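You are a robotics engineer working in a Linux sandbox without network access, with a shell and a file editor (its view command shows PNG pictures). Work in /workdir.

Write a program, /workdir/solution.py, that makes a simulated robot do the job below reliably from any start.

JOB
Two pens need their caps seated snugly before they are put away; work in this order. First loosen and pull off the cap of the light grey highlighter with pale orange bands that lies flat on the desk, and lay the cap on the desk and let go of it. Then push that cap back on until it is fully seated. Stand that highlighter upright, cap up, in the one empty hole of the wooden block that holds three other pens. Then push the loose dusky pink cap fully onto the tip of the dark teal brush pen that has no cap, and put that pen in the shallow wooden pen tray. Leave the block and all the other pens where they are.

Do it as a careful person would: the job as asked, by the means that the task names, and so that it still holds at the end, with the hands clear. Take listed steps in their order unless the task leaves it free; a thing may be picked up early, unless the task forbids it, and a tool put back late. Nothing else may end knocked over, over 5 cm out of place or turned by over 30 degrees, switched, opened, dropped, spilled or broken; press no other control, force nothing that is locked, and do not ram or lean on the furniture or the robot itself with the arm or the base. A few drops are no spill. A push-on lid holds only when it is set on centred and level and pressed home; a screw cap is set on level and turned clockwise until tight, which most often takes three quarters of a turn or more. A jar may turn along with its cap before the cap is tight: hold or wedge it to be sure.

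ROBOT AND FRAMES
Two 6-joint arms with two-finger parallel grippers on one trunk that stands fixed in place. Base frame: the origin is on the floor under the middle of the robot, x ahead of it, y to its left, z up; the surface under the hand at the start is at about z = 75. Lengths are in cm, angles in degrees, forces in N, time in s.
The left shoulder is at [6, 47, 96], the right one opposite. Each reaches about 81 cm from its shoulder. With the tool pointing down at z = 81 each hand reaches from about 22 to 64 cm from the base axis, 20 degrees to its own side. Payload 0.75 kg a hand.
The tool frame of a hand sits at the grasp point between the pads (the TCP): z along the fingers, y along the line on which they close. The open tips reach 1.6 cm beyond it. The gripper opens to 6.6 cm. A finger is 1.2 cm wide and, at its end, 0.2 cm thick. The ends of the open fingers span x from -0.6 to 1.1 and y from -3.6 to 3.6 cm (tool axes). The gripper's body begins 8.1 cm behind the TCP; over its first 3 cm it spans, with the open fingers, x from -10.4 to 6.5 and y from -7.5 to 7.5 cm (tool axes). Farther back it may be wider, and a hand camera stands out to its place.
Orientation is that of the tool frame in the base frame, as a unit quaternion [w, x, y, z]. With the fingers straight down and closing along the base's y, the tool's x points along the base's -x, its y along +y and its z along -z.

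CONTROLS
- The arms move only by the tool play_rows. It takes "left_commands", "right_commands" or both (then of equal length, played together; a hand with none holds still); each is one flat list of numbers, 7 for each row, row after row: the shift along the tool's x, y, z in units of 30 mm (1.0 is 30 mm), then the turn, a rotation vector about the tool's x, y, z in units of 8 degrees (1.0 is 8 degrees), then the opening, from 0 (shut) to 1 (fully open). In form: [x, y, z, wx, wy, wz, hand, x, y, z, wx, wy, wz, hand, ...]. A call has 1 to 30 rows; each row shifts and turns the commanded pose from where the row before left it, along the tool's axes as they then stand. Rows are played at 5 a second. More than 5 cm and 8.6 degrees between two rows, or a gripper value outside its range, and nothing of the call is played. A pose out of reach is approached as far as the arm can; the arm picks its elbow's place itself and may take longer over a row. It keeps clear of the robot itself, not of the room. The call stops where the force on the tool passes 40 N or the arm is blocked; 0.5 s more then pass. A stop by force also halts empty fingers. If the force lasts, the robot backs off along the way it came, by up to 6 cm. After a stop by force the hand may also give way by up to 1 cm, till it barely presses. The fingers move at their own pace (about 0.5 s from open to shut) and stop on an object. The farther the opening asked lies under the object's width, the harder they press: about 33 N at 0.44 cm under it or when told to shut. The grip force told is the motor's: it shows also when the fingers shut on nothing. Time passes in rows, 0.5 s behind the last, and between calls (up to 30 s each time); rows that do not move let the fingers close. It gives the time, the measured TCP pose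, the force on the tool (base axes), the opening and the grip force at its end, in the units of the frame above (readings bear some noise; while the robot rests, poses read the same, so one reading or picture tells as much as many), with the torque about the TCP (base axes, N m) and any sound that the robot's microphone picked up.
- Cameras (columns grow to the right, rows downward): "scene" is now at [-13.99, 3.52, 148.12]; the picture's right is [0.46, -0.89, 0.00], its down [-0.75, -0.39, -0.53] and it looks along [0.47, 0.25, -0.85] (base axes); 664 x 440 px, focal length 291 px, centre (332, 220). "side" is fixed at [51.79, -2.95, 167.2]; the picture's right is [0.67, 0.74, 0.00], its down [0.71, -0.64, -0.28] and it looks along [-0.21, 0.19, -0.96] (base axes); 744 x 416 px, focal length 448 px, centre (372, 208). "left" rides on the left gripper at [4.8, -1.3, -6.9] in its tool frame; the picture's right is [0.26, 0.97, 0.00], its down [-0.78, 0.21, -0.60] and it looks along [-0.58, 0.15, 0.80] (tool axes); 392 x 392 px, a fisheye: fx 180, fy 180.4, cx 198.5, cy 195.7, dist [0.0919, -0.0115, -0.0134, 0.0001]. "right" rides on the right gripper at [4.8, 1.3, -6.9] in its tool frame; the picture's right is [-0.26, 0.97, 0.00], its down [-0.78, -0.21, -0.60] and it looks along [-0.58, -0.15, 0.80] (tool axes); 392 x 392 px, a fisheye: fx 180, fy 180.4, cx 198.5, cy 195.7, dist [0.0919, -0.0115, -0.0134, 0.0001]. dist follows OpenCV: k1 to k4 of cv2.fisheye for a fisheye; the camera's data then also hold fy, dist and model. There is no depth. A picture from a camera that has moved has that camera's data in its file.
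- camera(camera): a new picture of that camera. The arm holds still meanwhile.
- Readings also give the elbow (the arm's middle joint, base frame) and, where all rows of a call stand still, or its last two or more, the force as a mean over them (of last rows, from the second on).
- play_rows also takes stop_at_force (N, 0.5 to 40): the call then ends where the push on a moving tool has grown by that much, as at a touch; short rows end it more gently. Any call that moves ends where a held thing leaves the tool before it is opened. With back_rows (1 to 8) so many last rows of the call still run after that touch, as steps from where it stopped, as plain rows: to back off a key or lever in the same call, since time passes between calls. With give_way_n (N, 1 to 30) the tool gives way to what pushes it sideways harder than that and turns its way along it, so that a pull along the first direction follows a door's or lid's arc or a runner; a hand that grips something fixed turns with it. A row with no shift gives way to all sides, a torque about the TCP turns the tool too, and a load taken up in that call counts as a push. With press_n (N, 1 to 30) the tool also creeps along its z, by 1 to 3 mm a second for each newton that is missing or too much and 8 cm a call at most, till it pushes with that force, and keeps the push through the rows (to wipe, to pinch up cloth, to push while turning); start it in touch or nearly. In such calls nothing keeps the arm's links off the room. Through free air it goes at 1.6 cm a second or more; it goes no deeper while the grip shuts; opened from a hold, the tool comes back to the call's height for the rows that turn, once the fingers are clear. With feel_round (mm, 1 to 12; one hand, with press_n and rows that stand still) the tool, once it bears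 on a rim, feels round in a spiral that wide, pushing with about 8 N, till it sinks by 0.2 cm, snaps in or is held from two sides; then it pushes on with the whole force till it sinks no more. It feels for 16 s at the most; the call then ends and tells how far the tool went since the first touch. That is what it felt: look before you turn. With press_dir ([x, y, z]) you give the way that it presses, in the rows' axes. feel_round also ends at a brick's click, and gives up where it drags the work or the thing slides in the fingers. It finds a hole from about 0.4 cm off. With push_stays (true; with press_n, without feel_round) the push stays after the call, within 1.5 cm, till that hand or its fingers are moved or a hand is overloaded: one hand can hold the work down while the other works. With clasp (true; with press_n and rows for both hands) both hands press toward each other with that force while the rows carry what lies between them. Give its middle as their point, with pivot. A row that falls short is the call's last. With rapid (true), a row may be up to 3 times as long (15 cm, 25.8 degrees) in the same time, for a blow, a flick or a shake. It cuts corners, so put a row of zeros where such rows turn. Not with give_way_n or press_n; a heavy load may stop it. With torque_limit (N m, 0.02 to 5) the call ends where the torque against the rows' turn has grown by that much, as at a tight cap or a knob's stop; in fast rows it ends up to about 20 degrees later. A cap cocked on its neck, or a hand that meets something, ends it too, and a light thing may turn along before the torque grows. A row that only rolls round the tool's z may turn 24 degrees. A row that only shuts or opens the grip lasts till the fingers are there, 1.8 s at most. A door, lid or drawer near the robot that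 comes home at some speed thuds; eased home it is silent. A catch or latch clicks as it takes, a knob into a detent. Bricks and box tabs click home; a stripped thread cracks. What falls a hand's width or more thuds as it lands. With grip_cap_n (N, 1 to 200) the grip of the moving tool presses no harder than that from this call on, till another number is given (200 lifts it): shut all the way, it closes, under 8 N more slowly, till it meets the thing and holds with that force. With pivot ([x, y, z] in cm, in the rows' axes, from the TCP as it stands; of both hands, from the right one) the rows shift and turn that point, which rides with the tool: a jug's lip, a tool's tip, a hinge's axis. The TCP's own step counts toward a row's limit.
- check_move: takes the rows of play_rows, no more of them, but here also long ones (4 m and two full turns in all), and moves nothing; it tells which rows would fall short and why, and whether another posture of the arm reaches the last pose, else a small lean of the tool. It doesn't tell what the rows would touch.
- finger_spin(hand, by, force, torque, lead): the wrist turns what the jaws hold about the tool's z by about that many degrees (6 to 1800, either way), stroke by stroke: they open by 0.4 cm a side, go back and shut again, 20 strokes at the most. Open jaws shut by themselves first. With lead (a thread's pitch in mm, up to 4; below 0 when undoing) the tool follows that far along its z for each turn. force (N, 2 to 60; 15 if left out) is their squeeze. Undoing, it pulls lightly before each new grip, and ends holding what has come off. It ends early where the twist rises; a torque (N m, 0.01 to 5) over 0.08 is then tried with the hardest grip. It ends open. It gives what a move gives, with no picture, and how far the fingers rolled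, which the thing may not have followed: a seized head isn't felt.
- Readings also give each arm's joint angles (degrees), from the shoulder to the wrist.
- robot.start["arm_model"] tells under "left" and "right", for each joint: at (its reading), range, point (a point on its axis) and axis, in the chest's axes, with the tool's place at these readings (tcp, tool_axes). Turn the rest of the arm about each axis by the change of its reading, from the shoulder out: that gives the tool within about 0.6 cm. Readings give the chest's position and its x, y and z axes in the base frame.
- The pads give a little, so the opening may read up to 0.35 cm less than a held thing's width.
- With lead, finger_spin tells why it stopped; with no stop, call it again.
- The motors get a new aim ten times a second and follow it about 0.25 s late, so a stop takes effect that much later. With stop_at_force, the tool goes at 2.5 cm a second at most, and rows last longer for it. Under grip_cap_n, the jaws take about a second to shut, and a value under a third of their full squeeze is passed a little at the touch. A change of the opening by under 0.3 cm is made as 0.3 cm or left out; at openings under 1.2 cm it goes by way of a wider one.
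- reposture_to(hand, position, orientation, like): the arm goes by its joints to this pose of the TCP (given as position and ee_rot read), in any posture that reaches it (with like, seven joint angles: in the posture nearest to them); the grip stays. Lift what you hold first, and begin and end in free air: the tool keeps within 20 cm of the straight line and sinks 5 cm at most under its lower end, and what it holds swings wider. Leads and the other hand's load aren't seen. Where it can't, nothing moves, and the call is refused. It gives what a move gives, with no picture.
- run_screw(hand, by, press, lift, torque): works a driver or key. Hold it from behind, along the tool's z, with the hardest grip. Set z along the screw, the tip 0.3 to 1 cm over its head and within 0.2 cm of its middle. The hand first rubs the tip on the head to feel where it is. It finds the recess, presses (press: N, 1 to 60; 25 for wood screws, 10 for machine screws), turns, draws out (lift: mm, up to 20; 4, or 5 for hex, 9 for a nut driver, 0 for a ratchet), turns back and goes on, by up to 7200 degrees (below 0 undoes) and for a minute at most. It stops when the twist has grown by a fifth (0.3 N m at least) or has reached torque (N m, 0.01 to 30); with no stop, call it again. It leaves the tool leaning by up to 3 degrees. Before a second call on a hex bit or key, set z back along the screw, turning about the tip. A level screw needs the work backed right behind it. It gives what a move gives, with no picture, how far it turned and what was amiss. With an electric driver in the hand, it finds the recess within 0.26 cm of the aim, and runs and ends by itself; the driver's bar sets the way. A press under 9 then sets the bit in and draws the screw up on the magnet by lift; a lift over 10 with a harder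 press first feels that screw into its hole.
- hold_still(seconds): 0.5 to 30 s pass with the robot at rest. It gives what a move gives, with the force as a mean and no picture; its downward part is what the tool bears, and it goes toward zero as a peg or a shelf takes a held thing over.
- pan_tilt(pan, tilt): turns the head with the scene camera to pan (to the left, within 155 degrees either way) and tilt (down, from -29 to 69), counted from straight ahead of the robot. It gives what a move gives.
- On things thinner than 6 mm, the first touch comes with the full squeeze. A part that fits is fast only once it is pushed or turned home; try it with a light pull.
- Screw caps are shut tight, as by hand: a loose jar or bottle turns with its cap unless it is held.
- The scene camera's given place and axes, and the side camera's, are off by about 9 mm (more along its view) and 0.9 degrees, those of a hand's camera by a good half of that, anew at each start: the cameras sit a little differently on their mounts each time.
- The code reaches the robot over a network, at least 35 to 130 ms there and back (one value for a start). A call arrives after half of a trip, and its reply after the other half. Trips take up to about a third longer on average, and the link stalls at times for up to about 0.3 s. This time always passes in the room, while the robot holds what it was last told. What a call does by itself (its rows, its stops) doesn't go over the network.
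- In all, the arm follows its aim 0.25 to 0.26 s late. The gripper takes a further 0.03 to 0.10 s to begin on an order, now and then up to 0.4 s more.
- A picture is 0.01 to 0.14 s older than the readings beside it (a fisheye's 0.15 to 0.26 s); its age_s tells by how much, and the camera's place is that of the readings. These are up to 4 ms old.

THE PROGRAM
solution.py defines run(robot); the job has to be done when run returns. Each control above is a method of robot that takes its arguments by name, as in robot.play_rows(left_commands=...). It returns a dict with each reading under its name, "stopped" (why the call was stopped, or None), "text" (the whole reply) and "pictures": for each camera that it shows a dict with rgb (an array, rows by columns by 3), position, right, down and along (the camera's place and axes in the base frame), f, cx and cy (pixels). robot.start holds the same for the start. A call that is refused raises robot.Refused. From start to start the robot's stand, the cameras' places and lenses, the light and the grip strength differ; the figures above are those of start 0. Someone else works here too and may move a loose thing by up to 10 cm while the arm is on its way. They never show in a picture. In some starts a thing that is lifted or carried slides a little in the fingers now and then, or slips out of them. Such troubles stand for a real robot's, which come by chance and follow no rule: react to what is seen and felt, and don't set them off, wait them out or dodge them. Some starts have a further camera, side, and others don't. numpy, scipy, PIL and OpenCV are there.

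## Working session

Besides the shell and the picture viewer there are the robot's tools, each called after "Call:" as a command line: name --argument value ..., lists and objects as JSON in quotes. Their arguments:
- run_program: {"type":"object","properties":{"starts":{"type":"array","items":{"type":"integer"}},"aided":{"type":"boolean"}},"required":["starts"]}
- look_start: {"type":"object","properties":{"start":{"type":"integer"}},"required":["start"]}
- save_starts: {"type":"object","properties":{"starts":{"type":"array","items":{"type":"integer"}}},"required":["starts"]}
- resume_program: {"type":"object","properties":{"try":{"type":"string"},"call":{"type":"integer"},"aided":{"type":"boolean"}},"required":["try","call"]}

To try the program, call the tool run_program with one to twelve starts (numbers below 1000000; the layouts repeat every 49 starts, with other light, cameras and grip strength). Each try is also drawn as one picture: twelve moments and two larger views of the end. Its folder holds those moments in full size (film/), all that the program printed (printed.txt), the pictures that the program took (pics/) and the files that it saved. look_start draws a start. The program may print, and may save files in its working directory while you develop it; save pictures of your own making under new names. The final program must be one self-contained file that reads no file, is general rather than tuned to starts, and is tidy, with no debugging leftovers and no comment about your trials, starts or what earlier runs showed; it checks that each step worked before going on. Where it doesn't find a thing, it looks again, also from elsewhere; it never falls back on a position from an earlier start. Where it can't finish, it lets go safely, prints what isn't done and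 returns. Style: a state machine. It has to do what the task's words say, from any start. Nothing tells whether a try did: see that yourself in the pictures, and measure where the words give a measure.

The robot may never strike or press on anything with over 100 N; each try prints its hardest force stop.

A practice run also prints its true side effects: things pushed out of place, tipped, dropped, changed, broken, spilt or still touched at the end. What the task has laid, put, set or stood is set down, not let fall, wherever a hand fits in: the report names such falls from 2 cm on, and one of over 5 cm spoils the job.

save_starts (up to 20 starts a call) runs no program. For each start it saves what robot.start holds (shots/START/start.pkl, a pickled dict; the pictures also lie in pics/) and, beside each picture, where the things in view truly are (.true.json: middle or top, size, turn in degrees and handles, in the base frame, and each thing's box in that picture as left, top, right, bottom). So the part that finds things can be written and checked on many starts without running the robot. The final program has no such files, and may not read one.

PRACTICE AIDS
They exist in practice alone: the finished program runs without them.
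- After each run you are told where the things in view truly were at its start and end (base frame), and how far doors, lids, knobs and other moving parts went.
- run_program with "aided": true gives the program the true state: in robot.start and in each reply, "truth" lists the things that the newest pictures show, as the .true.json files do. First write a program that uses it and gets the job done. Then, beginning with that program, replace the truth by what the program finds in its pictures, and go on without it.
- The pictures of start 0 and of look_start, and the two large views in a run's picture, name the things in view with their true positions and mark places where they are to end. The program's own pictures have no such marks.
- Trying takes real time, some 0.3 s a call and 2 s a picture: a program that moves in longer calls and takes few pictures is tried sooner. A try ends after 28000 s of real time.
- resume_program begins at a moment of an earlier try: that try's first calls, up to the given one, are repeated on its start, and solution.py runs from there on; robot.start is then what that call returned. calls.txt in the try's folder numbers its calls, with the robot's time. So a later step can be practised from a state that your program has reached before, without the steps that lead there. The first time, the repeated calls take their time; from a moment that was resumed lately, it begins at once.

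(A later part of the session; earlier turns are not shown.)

```bash
cd /workdir/dev; cat p_work.py
```

```text
# ---------------------------------------------------------------- looking with the hands

HAND_SLACK, HOLD_SLACK = (0.8, 0.8, 0.8, 3, 3, 3), (0.4, 0.08, 0.15, 0, 3, 1.2)
FAR, NEAR, IN_HAND = (1.8, 1.8, 1.2, 0, 4, 5), (0.7, 0.6, 0.6, 0, 3, 3), (0.9, 0.08, 0.2, 0, 5, 1.2)
SURE = 0.6  # the share of its outline that a thing has to show before it is picked up


class Look:
    """Pictures from hand cameras, and the hands and their loads as bodies that the pictures place."""

    def __init__(self, rig, *arms):
        self.hands = {arm: Body(arm.hand, HAND_SLACK) for arm in arms}
        self.views, self.loads, self.sights = {}, {}, []
        for arm in arms:
            picture = rig.robot.camera(camera=arm.side)["pictures"][arm.side]
            self.views[arm] = View(picture, Body(arm.mount, parent=self.hands[arm]))
            for sign in (1, -1):
                self.views[arm].hide(arm.hand.point((FINGER_HULL + EY * arm.width / 2) * [1, sign, 1]))
            if arm.load:
                self.loads[arm] = self.held(arm.load, self.hands[arm])

    @staticmethod
    def held(thing, hand):
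        """A held thing as a body. It may slide in the fingers, but tends to keep the angle at which it was taken."""
        grip = Body(slid(thing.first_hold, thing.first_hold.local(PINCH)[0]), HOLD_SLACK, hand)
        pinched = thing.hold.local(PINCH)[0]
        grip.pose = slid(thing.hold, pinched)
        return Body(slid(HERE, -pinched), parent=grip)

    def add(self, arm, shape, body, seen):
        """Fits all bodies anew, with a shape that shows in one hand's picture as if it were at a pose."""
        sight = Sight(self.views[arm], shape, body)
        sight.measure(seen, 2.5)
        self.sights.append(sight)
        fit(self.sights)

    def see(self, arm, shape, body, slack, least=0.0, name=None):
        """Looks for a shape about its body, and adds it if it shows so well. One with a name has to."""
        score, seen = self.views[arm].climb(shape, body.place(), slack)
        if score >= least:
            self.add(arm, shape, body, seen)
        elif name:
            raise Trouble(f"the {name} does not show where it should be")
        return score >= least

    def see_holder(self, arm, holder, body, slack, least=0.3):
        holder.known = False
        holder.known = self.see(arm, holder.shape, body, slack, least, holder.name)

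    def see_load(self, arm, shape=None):
        return self.see(arm, shape or arm.load.shape, self.loads[arm], IN_HAND, 0.25, arm.load.name)

    def keep(self):
        """Takes over what the pictures have shown of the hands and their holds."""
        for arm, hand in self.hands.items():
            arm.bias = arm.pose.inverse() * hand.pose
            if arm.load:
                arm.load.hold = upright(hand.pose.inverse() * self.loads[arm].place(), -UP)


def calibrate(arm, sightings):
    """Finds how a hand's camera sits on its mount from the fingertips in its pictures: (picture, opening)."""
    slack = (0.5, 0.5, 0.5, 0.3, 0.3, 0.3)
    tool = Body(HERE, slack)
    sights = [Sight(View(picture, Body(arm.mount)), fingertips(width), tool) for picture, width in sightings]
    for sight in sights:
        sight.measure(sight.view.climb(sight.shape, HERE, slack)[1], 2.5)
    fit(sights)
    arm.mount = tool.pose.inverse() * arm.mount


# ---------------------------------------------------------------- picking up and laying down

def hold_for(place, facing, lean):
    """The pose of a rod in a hand that pinches it at a place along it."""
    axes = grasp_frame(facing * EX, -UP, lean)
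    return Pose(place * EX - axes @ PINCH, axes).inverse()


def centred(hold, depth=None):
    """A hold as the shut fingers leave it: midway between them, and maybe at a depth beyond PINCH."""
    pinched = hold.local(PINCH)[0]
    axis = unit(hold.R[:, 0] * [1, 0, 1])
    middle = hold.point(pinched * EX) * [1, 0, 1]
    pose = upright(Pose(middle, np.column_stack([axis, EY, np.cross(axis, EY)])), -UP)
    return slid(pose if depth is None else Pose(PINCH - depth * pose.R[:, 2], pose.R), -pinched)


Pick = namedtuple("Pick", "ease arm hold roll")


class Hands:
    """Picks things up from the desk and lays them down."""

    def __init__(self, rig, desk):
        self.rig, self.desk = rig, desk
        self.chance, self.failures = np.random.default_rng(0), 0

    def whim(self):
        """A little chance in the choice among good ways, so that a step that has failed is tried another way."""
        return 3.0 * min(self.failures, 2) * self.chance.uniform()

    def ease(self, arm, goal, width=None):
        """How well an arm can take a pose: the degrees left to its limits, less where it comes near something."""
        q = arm.chain.posture(goal)
        if q is None:
            return -90.0
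        room = self.rig.room(arm.balls(q, width, loaded=False), but="tray")
        return min(arm.chain.margin(q), 20.0) - 15 * max(0.0, 1.2 - room)

    def plan_pick(self, arm, pose, grasp):
        """The easiest way to pinch a rod that lies at a pose."""
        best = Pick(-np.inf, arm, None, 0)
        for (rank, place), lean, roll in product(enumerate(grasp.places), grasp.leans, (0, 10, -10, 18, -18)):
            cost = 2.0 * rank + 0.25 * (28 - lean) + 0.35 * abs(roll) + self.whim()
            if 20 - cost > best.ease:
                hold, rod = hold_for(place, grasp.facing, lean), rolled(upright(pose, UP), roll)
                ease = min(self.ease(arm, rod.shifted(above * rod.R[:, 2]) * hold.inverse(), width)
                           for above, width in ((0, 2.4), (8, 5.5)))
                worth = min(ease, 8) + 0.2 * ease + 8 - cost
                if ease > 1 and worth > best.ease:
                    best = Pick(worth, arm, hold, roll)
        return best

    @staticmethod
    def match(view, thing):
        """The best match of a thing about its pose, either way round: score, capped, pose as thought, pose as seen."""
        matches = []
        for capped, turned in product(thing.forms if thing.in_doubt else [thing.capped], (False, True)):
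            shape, mark = thing.forms[capped]
            thought = thing.pose.turned(rotation(UP * np.pi * turned), thing.middle)
            score, seen = view.climb(shape, thought, FAR)
            matches.append(((score + view.rate(mark, seen)) / 2 - 0.03 * turned, capped, thought, seen))
        return best_of(matches)

    def recognise(self, arm, thing):
        """From above a thing: checks that it is the right one, and finds how it lies."""
        look = Look(self.rig, arm)
        view = look.views[arm]
        score, capped, thought, seen = self.match(view, thing)
        if score < SURE:
            thing.wrong_places.append(thing.middle)
            if self.desk.find(thing, view, thing.middle):
                score, capped, thought, seen = self.match(view, thing)
        if score < SURE:
            raise Trouble(f"the {thing.name} does not lie where it was seen")
        thing.capped, thing.in_doubt, thing.wrong_places = capped, False, []
        body = Body(thought, (1.0, 1.0, 0.03, 0, 0.5, 4))
        look.add(arm, thing.shape, body, seen)
        look.keep()
        thing.pose = body.pose
        thing.last_place = thing.middle

    def over(self, thing, pick, above):
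        rod = rolled(upright(thing.pose, UP), pick.roll)
        return rod.shifted(above * rod.R[:, 2]) * pick.hold.inverse()

    def hover(self, thing, pick):
        """Goes over a thing and looks. Tells whether it is as it was thought to be."""
        arm, goal, capped = pick.arm, self.over(thing, pick, 8), thing.capped
        self.rig.grip(arm, 5.5)
        self.rig.travel(arm, goal, self.over(thing, pick, 0))
        self.recognise(arm, thing)
        far, turn = goal.gap(self.over(thing, pick, 8))
        in_reach = arm.chain.margin(arm.chain.posture(self.over(thing, pick, 0) * arm.bias.inverse())) > 0
        return far < 3 and turn < 12 and in_reach and capped == thing.capped

    def pinch(self, thing, pick):
        """Comes down on a thing by sight, shuts the fingers with their tips on the desk and lifts it."""
        rig, arm = self.rig, pick.arm
        for above, width in ((3.5, 4.5), (1.3, 2.8)):
            rig.grip(arm, width)
            rig.move({arm: self.over(thing, pick, above)}, 0.25, 2)
            look, body = Look(rig, arm), Body(thing.pose, (0.3, 0.3, 0.03, 0, 0.5, 2))
            look.see(arm, thing.shape, body, NEAR, 0.45, thing.name)
            look.keep()
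            thing.pose = body.pose
        rig.move({arm: self.over(thing, pick, 1.0)}, 0.15, 2)
        rig.move({arm: self.over(thing, pick, -0.1)}, free=False)
        rig.play({arm: [arm.rest(arm.q, -8 * UP)] * 2})
        rig.grip(arm, 0)
        thing.hold = thing.first_hold = centred(arm.hand.inverse() * thing.pose, 0.1)
        thing.pose = None
        if not 0.6 < arm.width < 1.7:
            raise Trouble(f"the fingers missed the {thing.name}")
        arm.load = thing
        rig.move({arm: arm.hand.shifted(4.5 * UP)}, free=False)
        look = Look(rig, arm)
        look.see_load(arm)
        look.keep()

    def any_pick(self, thing):
        """The easiest way for any empty hand to pinch a thing anywhere."""
        shape = thing.shape
        places = shape.centre[0] + np.array([0, -0.25, 0.25, -0.45, 0.45]) * (shape.front - shape.back - 2)
        pick = best_of(self.plan_pick(arm, thing.pose, Grasp(places, facing))
                       for arm in self.rig.arms if not arm.load for facing in (1, -1))
        if pick[0] == -np.inf:
            thing.wrong_places.append(thing.middle)
            raise Trouble(f"the {thing.name} is out of reach")
        return pick

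    def bring_in_reach(self, arm, thing, grasp):
        """Where an arm cannot pinch a thing as it lies, any hand lays it elsewhere."""
        if thing.pose is None:
            raise Trouble(f"the {thing.name} has yet to be found")
        for _ in range(4):
            if self.plan_pick(arm, thing.pose, grasp).hold:
                return
            pick = self.any_pick(thing)
            if self.hover(thing, pick):
                self.pinch(thing, pick)
                self.lay(pick.arm, (arm, grasp))
        raise Trouble(f"the {thing.name} cannot be brought in reach")

    def take(self, arm, thing, grasp=None):
        grasp = grasp or thing.grasp
        for _ in range(4):
            if arm.load is not thing:
                self.bring_in_reach(arm, thing, grasp)
                pick = self.plan_pick(arm, thing.pose, grasp)
                if self.hover(thing, pick):
                    self.pinch(thing, pick)
        if arm.load is not thing:
            raise Trouble(f"the {thing.name} is not as it was seen")

    @staticmethod
    def lose(arm):
        """Notes that an arm's load has left the fingers."""
        thing, arm.load = arm.load, None
        thing.last_place, thing.in_doubt = (arm.hand * thing.hold).point(thing.shape.centre), True

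    def free_place(self, arm, then):
        """A pose on the open desk for an arm's load, from which (arm, grasp) can take it again."""
        thing, other = arm.load, self.rig.other(arm)
        clearance, others, now = self.desk.clearance(), other.balls(other.q), (arm.hand * thing.hold).p
        options = []
        for x, y, turn in product(range(26, 50, 3), range(-30, 50, 3), range(0, 360, 30)):
            pose = slid(level((x, y, DESK + thing.shape.radius), turn), -thing.shape.centre[0])
            room = clearance(thing.balls(pose)).min()
            if room > 3:
                options.append((2 * min(room, 7) - 0.15 * norm(pose.p - now) + self.whim(), pose))
        best = (-np.inf, None)
        for worth, pose in sorted(options, key=lambda option: -option[0]):
            if worth + 20 < best[0] + 4:
                break
            goal = pose * thing.hold.inverse()
            ease = self.ease(arm, goal)
            if ease < 2 or worth + ease < best[0]:
                continue
            crowded = ball_gap(arm.balls(arm.chain.posture(goal)), others) < 3
            worth += min(ease, self.plan_pick(then[0], pose, then[1]).ease) - 4 * crowded
            best = best_of([best, (worth, pose)])
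        if best[1] is None:
            raise Trouble(f"there is no place for the {thing.name}")
        return best[1]

    def lay(self, arm, then=None):
        """Lays an arm's load on the open desk."""
        thing = arm.load
        pose = self.free_place(arm, then or (arm, Grasp((thing.hold.local(PINCH)[0],), np.sign(thing.hold.R[0, 0]))))
        self.rig.travel(arm, pose.shifted(3.5 * UP) * thing.hold.inverse(), pose * thing.hold.inverse())
        self.set_down(arm, pose)
        self.recognise(arm, thing)

    def lay_here(self, arm):
        """Lays an arm's load on whatever is under it."""
        thing = arm.load
        now = arm.hand * thing.hold
        pose = level(np.r_[now.p[:2], DESK + thing.shape.radius], np.degrees(np.arctan2(now.R[1, 0], now.R[0, 0])))
        self.rig.move({arm: Pose(now.p, pose.R) * thing.hold.inverse()}, free=False)
        self.set_down(arm, pose)

    def set_down(self, arm, pose):
        """Lowers an arm's load till it rests near a pose, lets go of it and rises."""
        thing = arm.load
        if not self.rig.touch_down(arm, pose * thing.hold.inverse(), 3.5):
            raise Trouble(f"nothing bears the {thing.name}")
        lying = arm.hand * thing.hold
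        arm.bias = arm.pose.inverse() * arm.hand.shifted(UP * (pose.p[2] - lying.point(thing.shape.centre)[2]))
        thing.pose, arm.load = Pose(np.r_[lying.p[:2], pose.p[2]], pose.R), None
        self.rig.grip(arm, arm.width + 1.2)
        self.rig.move({arm: arm.hand.shifted(3 * UP)}, free=False)
        self.rig.grip(arm, 5.5)
        self.rig.move({arm: arm.hand.shifted(3 * UP)})
```

```bash
cd /workdir/dev; cat p_arm.py
```

```text
# ---------------------------------------------------------------- moving

DESK = 75.0
STICTION = rad([0.12, 0.95, 0.35, 0.12, 0.2, 0.12])
STIFFNESS = 100 * np.array([110, 200, 200, 55, 55, 55.0])  # N cm per radian
FINGER_BALLS = np.array([(0.35, 0.2, 1.1, 0.55), (0.2, 0.7, -0.5, 1.0), (0, 1.2, -2.2, 1.4), (0, 1.8, -4.6, 2.0)])
HAND_BALLS = np.array([(0, -5.5, -9.5, 2.3), (0, 0, -9.5, 2.3), (0, 5.5, -9.5, 2.3), (4.8, 0, -8.8, 2.8),
                       (-5.5, 0, -10, 1.6), (-9.0, 0, -9.5, 1.7), (0, 0, -14, 4.0)])
LEEWAY = np.array([4.5, 4.0, 5.0])  # to obstacles, to the other arm and to the desk
DETOURS = ((0, 0), (3, 0), (0, 5), (6, 0), (4, 8), (10, 0), (14, 0), (10, 10), (18, 0), (22, 0), (20, 16))  # up, aside
PARKING = np.array([30, 0, 100.0])
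OWN_STAND = (Pose([-11, 0, 42], np.eye(3)), np.array([30, 70, 42.0]))


class Trouble(Exception):
    """A step did not work out."""


class Stopped(Trouble):
    """The robot has ended a move early."""


class Arm:
    """One arm: what it reads, what it was last told, and what it holds."""

    def __init__(self, start, side):
        self.side, self.chain = side, Chain(start, side)
        self.outward = EY if side == "left" else -EY
        self.read(start)
        self.aim = self.q.copy()
        self.learnt = np.zeros((2, 6))
        self.opening = 1.0
        self.bias = HERE  # where the hand truly is, seen from where it is read
        self.mount = self.pose.inverse() * camera_pose(start["pictures"][side])
        self.load = None

    @property
    def hand(self):
        return self.pose * self.bias

    def read(self, reply):
        side = self.side
        w, x, y, z = reply[side + "_ee_rot"]
        self.pose = Pose(reply[side + "_position"], Rotation.from_quat([x, y, z, w]).as_matrix())
        self.angles = reply[side + "_joint angles"]
        self.q = self.chain.solve(self.pose, rad(np.array(self.angles)[self.chain.used]))[0]
        self.width = reply[side + "_gripper_width"]

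    def balls(self, q, width=None, loaded=True):
        """Balls (x, y, z, radius) that cover the forearm, the hand and what it holds."""
        pose, points, _ = self.chain.links(q)
        fingers = FINGER_BALLS + [0, (self.width if width is None else width) / 2, 0, 0]
        own = np.vstack([fingers, fingers * [1, -1, 1, 1], HAND_BALLS])
        if self.load and loaded:
            own = np.vstack([own, self.load.balls(self.load.hold)])
        forearm = np.c_[np.linspace(points[4], points[2], 6), np.full(6, 4.0)]
        return np.vstack([np.c_[pose.point(own[:, :3]), own[:, 3]], forearm])

    def rows(self, aims):
        """Rows of play_rows that take the commanded pose through these joint angles."""
        rows, pose = [], self.chain.pose(self.aim)
        for q in aims:
            following = self.chain.pose(q)
            step = pose.inverse() * following
            rows.append([*(step.p / 3.0), *(np.degrees(rotation_vector(step.R)) / 8.0), self.opening])
            pose = following
        return rows

    def line(self, q, goal):
        """Joint angles along the straight way from q to a pose as read."""
        start, path = self.chain.pose(q), [q]
        far, turn = start.gap(goal)
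        count = int(max(far / 1.5, turn / 5.0, min(far / 0.3, 5))) + 1
        for k in range(1, count + 1):
            q, error = self.chain.solve(start.towards(goal, k / count), path[-1])
            if error > 0.1 or self.chain.margin(q) < -10:
                raise Trouble(f"the {self.side} arm cannot reach that far")
            path.append(q)
        return path

    def band(self, q):
        """How far the command must lie under and over each joint's angle before the joint gives."""
        points = self.chain.links(q)[1]
        load = norm((points[4] - points[1])[:2]) - 31.0
        band = np.array([-STICTION, STICTION]) + self.learnt
        band[:, 1] -= load * rad([0.055, 0.028])
        return band

    def rest(self, q, push=(0, 0, 0)):
        """The command under which the joints stay at q while the hand exerts a force."""
        return q + self.band(q).mean(axis=0) + np.asarray(push) @ self.chain.jacobian(q)[1][:3] / STIFFNESS

    def aims_along(self, path):
        """Commands that first take up each joint's friction and then lead it by that, so that it follows the path."""
        aims, rates = [], self.rates(path)
        for q, rate in zip([path[0]] + path, [rates[0]] * 2 + list(rates)):
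            low, high = self.band(q)
            aims.append(q + low + (high - low) * np.clip(0.5 + rate / rad(0.08), 0, 1))
        return aims

    @staticmethod
    def rates(path):
        return np.diff(path, axis=0) * min(len(path) - 1, 6)

    def learn(self, path):
        """Adjusts the friction band by how far the joints fell short of a path's end."""
        short = np.clip(path[-1] - self.q, -rad(0.8), rad(0.8))
        for joint, (last, whole) in enumerate(zip(self.rates(path)[-1], path[-1] - path[0])):
            if joint not in (1, 2):
                self.learnt[:, joint] += 0.35 * short[joint]
            elif abs(last) > rad(0.04):
                stuck = abs(whole) > rad(0.1) and abs(self.q[joint] - path[0][joint]) < 0.35 * abs(whole)
                self.learnt[int(last > 0), joint] += 0.6 * short[joint] + stuck * np.sign(last) * rad(0.12)
        middle, half = self.learnt.mean(axis=0), (self.learnt[1] - self.learnt[0]) / 2
        self.learnt = middle + np.outer([-1, 1], np.clip(half, -0.5 * STICTION, STICTION))


def ball_gap(some, others):
    return float((np.linalg.norm(some[:, None, :3] - others[:, :3], axis=2) - some[:, 3:] - others[:, 3]).min())


def box_gap(balls, pose, half):
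    out = np.abs(pose.local(balls[:, :3])) - half
    return float((np.linalg.norm(np.maximum(out, 0), axis=1) + np.minimum(out.max(1), 0) - balls[:, 3]).min())


def height(balls):
    return float((balls[:, 2] - balls[:, 3]).min()) - DESK


class Rig:
    """Moves the arms by their readings, making up for friction and give in the joints."""

    def __init__(self, robot, boxes):
        self.robot, self.boxes = robot, boxes
        self.left, self.right = self.arms = [Arm(robot.start, side) for side in SIDES]
        self.sounds = ""
        self.berth = 1.5  # cm kept from the robot's own stand

    def other(self, arm):
        return self.right if arm is self.left else self.left

    def read(self, reply):
        for arm in self.arms:
            arm.read(reply)
        self.sounds += "".join(line for line in reply["text"].splitlines() if line.startswith("heard"))
        return reply

    def room(self, balls, but=None):
        gaps = [box_gap(balls, *box) for name, box in self.boxes.items() if name != but]
        return min(box_gap(balls, *OWN_STAND) - self.berth, *gaps)

    def play(self, aims):
        """Plays lists of commanded joint angles, {arm: aims}."""
        count = max(len(path) for path in aims.values())
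        aims = {arm: [arm.aim] + list(path) + [path[-1]] * (count - len(path)) for arm, path in aims.items()}
        fine = {arm: [] for arm in aims}
        for k in range(count):
            gaps = [arm.chain.pose(path[k]).gap(arm.chain.pose(path[k + 1])) for arm, path in aims.items()]
            parts = int(max(max(far / 3.0, turn / 7.0) for far, turn in gaps)) + 1
            for arm, path in aims.items():
                fine[arm] += list(arm.chain.allowed(np.linspace(path[k], path[k + 1], parts + 1)[1:]))
        for first in range(0, len(next(iter(fine.values()))), 30):
            commands = {arm.side + "_commands": np.ravel(arm.rows(path[first:first + 30])).tolist()
                        for arm, path in fine.items()}
            reply = self.read(self.robot.play_rows(**commands))
            for arm, path in fine.items():
                arm.aim = path[first:first + 30][-1]
            self.check(reply)

    def check(self, reply):
        """Raises Trouble where a move has lost its load or ended early."""
        ended = reply["stopped"] or "out of reach" in reply["text"] and "it led out of reach"
        if ended:
            self.berth += 0.6 * ("robot's body" in reply["text"])
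            for arm in self.arms:
                self.stay(arm)
        for arm in self.arms:
            if arm.load and arm.width < 0.4:
                raise Trouble(f"the {arm.load.name} slipped out of the fingers")
        if ended:
            raise Stopped(f"a move ended early: {ended}")

    def stay(self, arm):
        """Commands an arm to be where it is, so that later rows start from a known pose."""
        arm.aim = arm.rest(arm.q)
        pose = arm.chain.pose(arm.aim)
        with suppress(self.robot.Refused):
            self.read(self.robot.reposture_to(hand=arm.side, position=pose.p.tolist(), like=list(arm.angles),
                                              orientation=np.roll(Rotation.from_matrix(pose.R).as_quat(), 1).tolist()))

    def follow(self, paths, free=True):
        """Follows paths of joint angles, {arm: path}, and ends with the joints unloaded."""
        aims = {}
        for arm, path in paths.items():
            lead = arm.aims_along(path)
            aims[arm] = lead + [lead[-1], lead[-1], arm.rest(path[-1])]
        self.play(aims)
        if free:
            for arm, path in paths.items():
                arm.learn(path)

    def move(self, goals, within=0.3, tries=1, free=True):
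        """Moves hands straight to poses, {arm: pose}, and corrects until they are read within so many cm."""
        for _ in range(tries):
            self.follow({arm: arm.line(arm.q, goal * arm.bias.inverse()) for arm, goal in goals.items()}, free)
            goals = {arm: goal for arm, goal in goals.items()
                     if norm(arm.hand.point(PINCH) - goal.point(PINCH)) > within}
            if not goals:
                break

    def travel(self, arm, goal, onward=None):
        """Takes a hand to a distant pose, on the lowest clear way. The other one also makes room for a pose onward."""
        end, later, other = arm.chain.posture(goal), arm.chain.posture(onward or goal), self.other(arm)
        if end is None or later is None:
            raise Trouble(f"the {arm.side} arm cannot reach that far")
        space = np.vstack([arm.balls(end), arm.balls(later)])
        if ball_gap(space, other.balls(other.q)) < (4.5 if onward else 1.5):
            self.step_aside(other, space)
        others = other.balls(other.q)

        def shortfall(path):
            """By how much a path comes too near anything. Close to its ends it may be as near as they are."""
            balls = [arm.balls(q) for q in path]
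            leeway = np.array([(self.room(now), ball_gap(now, others), height(now)) for now in balls])
            gone = np.array([[norm(now[0] - end[0]) for end in (balls[0], balls[-1])] for now in balls])
            needed = np.minimum(leeway[0] + 0.2 * gone[:, :1], leeway[-1] + 0.2 * gone[:, 1:])
            return float((np.minimum(needed, LEEWAY) - leeway).max())

        least, best = np.inf, None
        for lift, aside in DETOURS:
            by = lift * UP + aside * arm.outward
            try:
                out, back = arm.line(arm.q, arm.pose.shifted(by)), arm.line(end, goal.shifted(by))
            except Trouble:
                continue
            count = int(np.abs(back[-1] - out[-1]).max() / rad(6)) + 2
            path = out[:-1] + list(np.linspace(out[-1], back[-1], count)) + back[-2::-1]
            least, best = min((least, best), (shortfall(path), path), key=lambda way: way[0])
            if least < 0.4:
                break
        if least > 2.5:
            raise Trouble(f"the {arm.side} arm has no clear way")
        arm.bias = HERE
        self.follow({arm: best})

    def step_aside(self, arm, balls):
        """Takes a hand out of the space that some balls fill."""
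        for aside, back, lift in sorted(product((4, 8, 14, 22), (0, 8), (0, 5, 14)), key=norm):
            goal = arm.pose.shifted(aside * arm.outward - back * EX + lift * UP)
            q = arm.chain.posture(goal)
            if arm.chain.margin(q) > 0 and ball_gap(arm.balls(q), balls) > 5 and self.room(arm.balls(q)) > 3:
                return self.travel(arm, goal)
        return self.park(arm)

    def withdraw(self, arm):
        """Draws an empty hand back from whatever may be between its fingers."""
        if height(arm.balls(arm.q)) < 12:
            self.grip(arm, max(6.6 * arm.opening, 2.8))
            with suppress(Stopped):
                self.move({arm: arm.hand.shifted(-5 * arm.hand.R[:, 2])}, free=False)

    def park(self, arm):
        goal = Pose(PARKING + 42 * arm.outward, grasp_frame(-EX, -UP, 0))
        if norm(arm.pose.p - goal.p) > 3:
            self.travel(arm, goal)

    def grip(self, arm, width):
        opening = float(np.clip(width / 6.6, 0, 1))
        if opening != arm.opening:
            arm.opening = opening
            self.play({arm: [arm.aim] * 4})

    def touch_down(self, arm, goal, deepest):
        """Lowers a hand through a pose till it rests on something. Tells whether it met anything."""
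        for below in np.arange(goal.p[2] - arm.hand.p[2] + 0.8, deepest, 0.45):
            aim, before = goal.shifted(-below * UP), arm.hand.p[2]
            self.move({arm: aim}, free=False)
            if arm.hand.p[2] - aim.p[2] > 0.35 and before - arm.hand.p[2] < 0.18 and below > -1.8:
                self.play({arm: [arm.rest(arm.q)]})
                return True
        return False

    def squeeze(self, pushes, forces, enough):
        """Both hands stay in place and exert a growing force, {arm: direction}, one step more than is enough."""
        stay, self.sounds = {arm: arm.q.copy() for arm in pushes}, ""
        with suppress(Stopped):
            for force in forces:
                reached = enough()
                self.play({arm: [arm.rest(stay[arm], force * way)] * 2 for arm, way in pushes.items()})
                if reached:
                    break
        return enough()
```

```bash
cd /workdir/dev; cat p_see.py p_shape.py
```

```text
# ---------------------------------------------------------------- seeing

def colour_features(rgb):
    """Logarithmic redness, blueness and brightness: their differences do not depend on the light."""
    r, g, b = np.moveaxis(np.log(np.asarray(rgb, np.float32) + 14), -1, 0)
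    return np.stack([1.3 * (r - g), b - g, 0.13 * (r + g + b)], axis=-1)


def likeness(seen, expected):
    """From 0 to 1: whether a step in colour is of the expected kind and about as strong, or stronger."""
    size = (expected ** 2).sum(-1)
    along = (seen * expected).sum(-1) / size
    aside = (seen ** 2).sum(-1) - along ** 2 * size
    strength = np.clip(along, 0, 1)
    return np.maximum(1.15 * strength * (2 - strength) - 0.15, 0) * np.exp(-aside / (0.02 + 0.3 * size * strength))


class Body:
    """A pose that is to be estimated, in its parent's frame, and how far it may be off (cm and degrees)."""

    def __init__(self, pose, slack=(0,) * 6, parent=None):
        self.prior, self.pose, self.parent = pose, pose, parent
        self.slack = np.maximum(np.r_[slack[:3], rad(slack[3:])], 1e-4)

    def place(self):
        return self.parent.place() * self.pose if self.parent else self.pose

    def line(self):
        return [self] + (self.parent.line() if self.parent else [])

    def offset(self):
        change = self.prior.inverse() * self.pose
        return np.r_[change.p, rotation_vector(change.R)]


class View:
    """One picture, with its lens and the body of its camera."""

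    def __init__(self, picture, camera):
        self.camera, self.rgb = camera, picture["rgb"].astype(np.float32)
        self.focal = np.array([picture["f"], picture.get("fy", picture["f"])], np.float32)
        self.centre = np.array([picture["cx"], picture["cy"]], np.float32) - 0.5
        self.fisheye = picture.get("dist") if picture.get("model") == "fisheye" else None
        self.features = colour_features(cv2.GaussianBlur(self.rgb, (0, 0), 0.6))
        rows, columns = self.rgb.shape[:2]
        self.clear = np.zeros((rows, columns), np.float32)
        self.clear[2:-2, 2:-2] = 1
        if self.fisheye is not None:
            self.clear *= np.hypot(*(np.mgrid[:rows, :columns] - self.centre[::-1, None, None])) < 0.53 * rows

    def project(self, points):
        """Pixels of points in the camera's frame."""
        flat, ahead = points[..., :2], points[..., 2:]
        if self.fisheye is None:
            return flat / np.maximum(ahead, 1e-3) * self.focal + self.centre
        off = np.sqrt((flat ** 2).sum(-1, keepdims=True)) + 1e-6
        angle = np.arctan2(off, ahead)
        square = np.minimum(angle * angle, 1.7)
        k1, k2, k3, k4 = self.fisheye
        bent = angle * (1 + square * (k1 + square * (k2 + square * (k3 + square * k4))))
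        return flat * (bent / off) * self.focal + self.centre

    def pixels(self, points):
        return self.project(self.camera.place().local(points))

    @staticmethod
    def sample(image, pixels):
        """Values of an image at pixels that come as an array of three axes."""
        return cv2.remap(image, pixels.astype(np.float32), None, cv2.INTER_LINEAR)

    def hide(self, points):
        """Leaves out what lies behind the hull of some points."""
        hull = cv2.convexHull(np.round(np.clip(self.pixels(points), -2000, 2000)).astype(np.int32))
        cv2.fillConvexPoly(self.clear, hull, 0)

    def trace(self, shape, places, turns):
        """A shape's edge points at many poses: in its own frame, as pixels, their outward normals, probe depths."""
        camera = self.camera.place()
        places, turns = camera.local(places).astype(np.float32), (camera.R.T @ turns).astype(np.float32)
        own, tangents = shape.edges(-np.einsum("ki,kij->kj", places, turns))
        points = own @ turns.transpose(0, 2, 1) + places[:, None]
        pixels = self.project(points)
        along = self.project(points + 0.05 * tangents @ turns.transpose(0, 2, 1)) - pixels
        along /= np.hypot(along[..., :1], along[..., 1:]) + 1e-6
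        depths = shape.depth * self.focal[0] / np.linalg.norm(points, axis=-1)
        return own, pixels, along[..., ::-1] * np.float32([1, -1]), np.maximum(depths, 1.2 * shape.depth / 0.25)

    def agreement(self, shape, places, turns):
        """For many poses, how well each edge point shows, and whether it is in sight."""
        _, pixels, normals, depths = self.trace(shape, places, turns)
        inner, outer = pixels - normals * depths[..., None], pixels + normals * np.maximum(depths, 1.8)[..., None]
        clear = self.sample(self.clear, inner) * self.sample(self.clear, outer)
        step = self.sample(self.features, inner) - self.sample(self.features, outer)
        return likeness(step, shape.contrast) * clear, clear

    def score(self, shape, places, turns):
        """For many poses, the share of a shape's outline that shows."""
        scores, worth = [], np.maximum(shape.weight, 0)
        for k in range(0, len(places), 1000):
            good, clear = self.agreement(shape, places[k:k + 1000], turns[k:k + 1000])
            scores.append(good @ shape.weight / (0.75 * clear @ worth + 0.25 * worth.sum()))
        return np.concatenate(scores)

    def rate(self, shape, pose):
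        return float(self.score(shape, pose.p[None], pose.R[None])[0])

    def climb(self, shape, pose, slack, pull=0.012, seeds=2000):
        """The best match of a shape about a pose that may be off by some slack (cm and degrees): score, pose."""
        chance, slack = np.random.default_rng(0), Body(pose, slack).slack
        pivot = pose.point(shape.centre)

        def placed(offsets):
            turns = pose.R @ Rotation.from_rotvec(offsets[:, 3:]).as_matrix()
            return pivot + offsets[:, :3] @ pose.R.T - turns @ shape.centre, turns

        def rated(offsets):
            return self.score(shape, *placed(offsets)) - pull * ((offsets / slack) ** 2).sum(1)

        best = np.vstack([np.zeros(6), chance.normal(size=(seeds, 6)) * slack])
        best = best[np.argsort(-rated(best))[:seeds // 80 + 4]]
        stride = np.minimum(slack, [1.5, 0.4, 0.6, 0.05, 0.08, 0.08])
        for size in np.geomspace(1.0, 0.08, 12):
            shape_of = (len(best), 14, 6)
            tried = best[:, None] + chance.normal(size=shape_of) * chance.uniform(size=shape_of) * stride * size
            tried[:, 0] = best
            scores = rated(tried.reshape(-1, 6)).reshape(len(best), -1)
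            best, scores = tried[np.arange(len(best)), scores.argmax(1)], scores.max(1)
        places, turns = placed(best[[scores.argmax()]])
        return self.rate(shape, Pose(places[0], turns[0])), Pose(places[0], turns[0])


class Sight:
    """A shape, as it shows in a view."""

    def __init__(self, view, shape, body):
        self.view, self.shape, self.body = view, shape, body
        self.targets = self.normals = self.weights = None

    def outline(self, pose):
        own, *rest = (part[0] for part in self.view.trace(self.shape, pose.p[None], pose.R[None]))
        return pose.point(own), *rest

    def measure(self, pose, reach):
        """Finds the shape's edges within so many pixels of where they would be at a pose."""
        view, (_, pixels, normals, depths) = self.view, self.outline(pose)
        offsets = np.arange(-reach, reach + 0.1, 0.5)
        line = pixels + normals * offsets[:, None, None]
        span = normals * np.clip(depths, 1.2, 2.5)[:, None]
        step = view.sample(view.features, line - span) - view.sample(view.features, line + span)
        clear = view.sample(view.clear, line - span) * view.sample(view.clear, line + span)
        good = likeness(step, self.shape.contrast) * clear
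        best = np.argmax(good * np.exp(-0.5 * (offsets[:, None] / reach) ** 2), axis=0)
        fine = offsets[best, None] + np.arange(-2.0, 2.1, 0.5)
        profile = view.sample(view.rgb, pixels[:, None] + normals[:, None] * fine[..., None])
        fall = (np.diff(profile, axis=1) * (profile[:, -1:] - profile[:, :1])).sum(-1)
        fall = np.maximum(fall - 0.3 * fall.max(axis=1, keepdims=True), 0) + 1e-6
        found = (fall * (fine[:, 1:] - 0.25)).sum(1) / fall.sum(1)
        self.targets, self.normals = pixels + normals * found[:, None], normals
        self.weights = good[best, np.arange(len(best))] ** 2 * self.shape.weight

    def linearised(self, bodies):
        """How far the outline misses its edges, and how that changes as the bodies move."""
        points, pixels = self.outline(self.body.place())[:2]
        nudged = self.view.pixels(points + 0.01 * np.eye(3)[:, None]) - self.view.pixels(points)
        slope = (nudged * self.normals).sum(-1).T / 0.01
        rows = np.zeros((len(points), len(bodies), 6))
        for sign, line in ((1, self.body.line()), (-1, self.view.camera.line())):
            for link in line:
                place = link.place()
                rows[:, bodies.index(link)] += sign * np.hstack(
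                    [slope @ place.R, np.cross(points - place.p, slope) @ place.R])
        return rows.reshape(len(points), -1), ((self.targets - pixels) * self.normals).sum(1), self.weights


def fit(sights):
    """Moves the bodies until the outlines lie on the edges that were found for them."""
    bodies = list(dict.fromkeys(body for sight in sights for body in sight.body.line() + sight.view.camera.line()))
    stiffness = np.concatenate([body.slack for body in bodies]) ** -2.0
    for scales in ((50, 20, 6, 3, 2, 1.5), (2, 1), (1.5, 0.8), (1, 0.7)):
        for scale in scales:
            J, errors, weights = (np.concatenate(part) for part in zip(*(sight.linearised(bodies) for sight in sights)))
            weights = weights / (1 + (errors / scale) ** 2) ** 2
            offsets = np.concatenate([body.offset() for body in bodies])
            step = np.linalg.solve(J.T @ (J * weights[:, None]) + np.diag(stiffness),
                                   J.T @ (weights * errors) - stiffness * offsets)
            for body, change in zip(bodies, step.reshape(-1, 6)):
                body.pose = body.pose * Pose(change[:3], rotation(change[3:]))
        for sight in sights:
            sight.measure(sight.body.place(), 2.0)


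# ---------------------------------------------------------------- what the things look like

# Colours, as steps in colour_features from that of the desk.
WOOD, PALE, SHADE = (0, 0, 0), (-0.06, 0.1, 0.04), (0, -0.01, -0.12)
HOLLOW, BLACK = (0.06, -0.1, -0.22), (-0.25, 0.3, -0.4)
GREY, ORANGE, SLATE, STEEL = (-0.3, 0.4, 0.1), (0.03, 0.13, 0.08), (-0.32, 0.36, -0.11), (-0.3, 0.32, 0.1)
TEAL, PINK, NIB, DARK = (-0.58, 0.43, -0.17), (0.14, 0.25, -0.1), (0.02, 0.07, -0.2), (0, 0.08, -0.24)


class Outline:
    """Straight edges (start, end, step in colour, probe depth); seen from outside, they run clockwise."""

    def __init__(self, edges, spacing):
        rows = []
        for start, end, contrast, depth in edges:
            start, end = np.array(start, float), np.array(end, float)
            count = max(round(norm(end - start) / (spacing * depth)), 2)
            rows += [(start + (end - start) * (k + 0.5) / count, unit(end - start), contrast, depth)
                     for k in range(count)]
        self.points, self.tangents, self.contrast, self.depth = (np.array(part, np.float32) for part in zip(*rows))
        self.weight, self.centre = np.ones(len(rows), np.float32), self.points.mean(axis=0)

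    def edges(self, eyes):
        size = (len(eyes), *self.points.shape)
        return np.broadcast_to(self.points, size), np.broadcast_to(self.tangents, size)


def rectangle(middle, half, contrast, depth):
    corners = np.array([(1, 1, 0), (1, -1, 0), (-1, -1, 0), (-1, 1, 0)]) * [*half, 0] + middle
    return [(corners[k - 1], corners[k], contrast, depth) for k in range(4)]


class Group:
    """Several shapes as one: (shape, pose, weight)."""

    def __init__(self, parts):
        self.parts, self.centre = parts, parts[0][0].centre
        self.contrast = np.concatenate([shape.contrast for shape, _, _ in parts])
        self.depth = np.concatenate([shape.depth for shape, _, _ in parts])
        self.weight = np.concatenate([shape.weight * weight for shape, _, weight in parts])

    def edges(self, eyes):
        found = [(pose, *shape.edges(pose.local(eyes))) for shape, pose, _ in self.parts]
        return (np.hstack([pose.point(points) for pose, points, _ in found]).astype(np.float32),
                np.hstack([tangents @ pose.R.T for pose, _, tangents in found]).astype(np.float32))


class Rod:
    """A round thing along x, made of pieces (from x, to x, radius there, radius here, colour).

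    A pen has its origin at its shoulder and a cap at its mouth, so that both have one pose when the cap is seated.
    behind and before are the colours beyond its two ends, None for an end that does not show. Where it lies alone,
    sides that run on beyond its ends count against it.
    """

    def __init__(self, pieces, behind=WOOD, before=WOOD, alone=False):
        self.pieces, self.back, self.front = pieces, pieces[0][0], pieces[-1][1]
        self.centre, self.radius = EX * (self.back + self.front) / 2, max(piece[2] for piece in pieces)
        rows = []  # x, radius, angle from the eye, slope, facing (0 side, 1 ring, 2 end), contrast, depth, weight
        for k, (start, end, first, last, colour) in enumerate(pieces):
            count = max(round((end - start) / (0.35 if end > -4 else 0.6)), 1)
            for share in (np.arange(count) + 0.5) / count:
                radius = first + share * (last - first)
                rows += [(start + share * (end - start), radius, side * 90, (last - first) / (end - start), 0,
                          colour, min(0.6 * radius, 0.25), 1.0) for side in (1, -1)]
            beyond = pieces[k + 1][4] if k + 1 < len(pieces) else before or colour
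            depth = min(0.25, 0.45 * min(piece[1] - piece[0] for piece in pieces[k:k + 2]))
            rows += [(end, last, turn, 0, 2 if beyond is WOOD else 1, np.subtract(colour, beyond), depth, 2.0)
                     for turn in (-25, 25)]
        rows += [(self.back, pieces[0][2], turn, 0, -2 if behind is WOOD else -1,
                  np.subtract(pieces[0][4], behind or pieces[0][4]), 0.25, 2.0) for turn in (-25, 25)]
        if alone:
            rows += [(end + way * beyond, self.radius, side * 90, 0, 0, piece[4], 0.25, -3.0)
                     for end, way, piece in ((self.back, -1, pieces[0]), (self.front, 1, pieces[-1]))
                     for beyond, side in product((0.9, 1.3, 1.7, 2.1), (1, -1))]
        self.x, self.r, turn, self.slope, self.facing, self.contrast, self.depth, self.weight = (
            np.array(part, np.float32) for part in zip(*(row for row in rows if norm(row[5]) > 0.2)))
        self.turn = rad(turn)

    def edges(self, eyes):
        ring = self.facing != 0
        far = np.hypot(eyes[:, 1], eyes[:, 2])[:, None]
        end_on = (np.abs(self.facing) == 2) & ((eyes[:, :1] - self.x) * self.facing > 0)
        turn = np.where(ring, self.turn + np.pi * end_on, self.turn * (1 - np.minimum(self.r / far, 0.5) / 1.57))
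        turn = (turn + np.arctan2(eyes[:, 2], eyes[:, 1])[:, None]).astype(np.float32)
        cos, sin, zero = np.cos(turn), np.sin(turn), np.zeros_like(turn)
        around = np.stack([zero, -sin, cos], -1) * (np.sign(self.facing) * (1 - 2 * end_on))[..., None]
        lengthwise = np.stack([zero + 1, self.slope * cos, self.slope * sin], -1) * -np.sign(self.turn)[:, None]
        return (np.stack([self.x + zero, self.r * cos, self.r * sin], -1),
                np.where(ring[:, None], around, lengthwise).astype(np.float32))


FINGER_EDGE = np.array([(1.46, 1.56, -1.5), (0.83, 0.26, 1.6), (0.83, 0, 1.6), (-0.13, 0, 1.6), (-1.98, 0.51, -3.5)])
FINGER_HULL = np.vstack([FINGER_EDGE, [(1.46, 0.31, -1.5), (1.9, 0.7, -4.5), (2.0, 3.6, -3.2), (-3.5, 1.0, -8),
                                       (-3.5, 4.0, -8)]])


def fingertips(width):
    """The silhouette of both fingertips in the tool's frame."""
    edges = []
    for sign in (1, -1):
        corners = (FINGER_EDGE + [0, width / 2, 0]) * [1, sign, 1]
        edges += [(*corners[first:first + 2][::-sign], BLACK, 0.12) for first in (0, 2, 3)]
    return Outline(edges, 2.5)


MARKER_BARREL = [(-10.0, -9.4, 0.48, 0.54, GREY), (-9.4, -2.75, 0.54, 0.55, GREY), (-2.75, -2.13, 0.55, 0.55, ORANGE),
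                 (-2.13, -1.81, 0.55, 0.55, GREY), (-1.81, -1.19, 0.55, 0.55, ORANGE), (-1.19, -0.87, 0.55, 0.55, GREY),
                 (-0.87, -0.25, 0.55, 0.55, ORANGE), (-0.25, 0.0, 0.55, 0.55, GREY)]
MARKER_TIP = [(0.0, 0.9, 0.44, 0.42, GREY), (0.9, 1.75, 0.42, 0.27, GREY), (1.75, 2.35, 0.18, 0.18, ORANGE)]
MARKER_CAP = [(0.0, 2.75, 0.55, 0.55, SLATE), (2.75, 3.13, 0.55, 0.55, STEEL), (3.13, 3.6, 0.55, 0.53, SLATE)]
BRUSH_BARREL = [(-14.05, -8.0, 0.38, 0.5, TEAL), (-8.0, 0.0, 0.5, 0.5, TEAL)]
BRUSH_TIP = [(0.0, 1.3, 0.42, 0.42, TEAL), (1.3, 2.7, 0.42, 0.22, TEAL), (2.7, 3.85, 0.2, 0.05, NIB)]
BRUSH_CAP = [(0.0, 1.6, 0.64, 0.64, TEAL), (1.6, 4.8, 0.64, 0.64, PINK)]

BLOCK_HALF, HOLE_DEPTH, PENS_ABOVE = np.array([5.6, 2.3, 2.9]), 5.4, 8.2
HOLES = np.array([-3.9, -1.3, 1.3, 3.9])
TRAY_HALF, TRAY_FLOOR, TRAY_RIM = np.array([9.9, 12.0]), 0.5, 1.6


def block_shape(empty):
    """The block's top with one hole empty, and pens in the others. Its origin is the middle of the top."""
    pen = Rod([(0.4, PENS_ABOVE, 0.52, 0.55, DARK)])
    hole = Outline(rectangle(EX * empty, (0.7, 0.7), HOLLOW, 0.15), 1.5)
    return Group([(Outline(rectangle(np.zeros(3), BLOCK_HALF[:2], PALE, 0.25), 2.5), HERE, 1.0), (hole, HERE, 1.5)]
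                 + [(pen, Pose(EX * x, turning(EX, UP)), 0.4) for x in HOLES if x != empty])


TRAY_SHAPE = Outline(rectangle(np.zeros(3), TRAY_HALF + 0.5, PALE, 0.15)
                     + rectangle(np.zeros(3), TRAY_HALF, SHADE, 0.15), 8.0)
```

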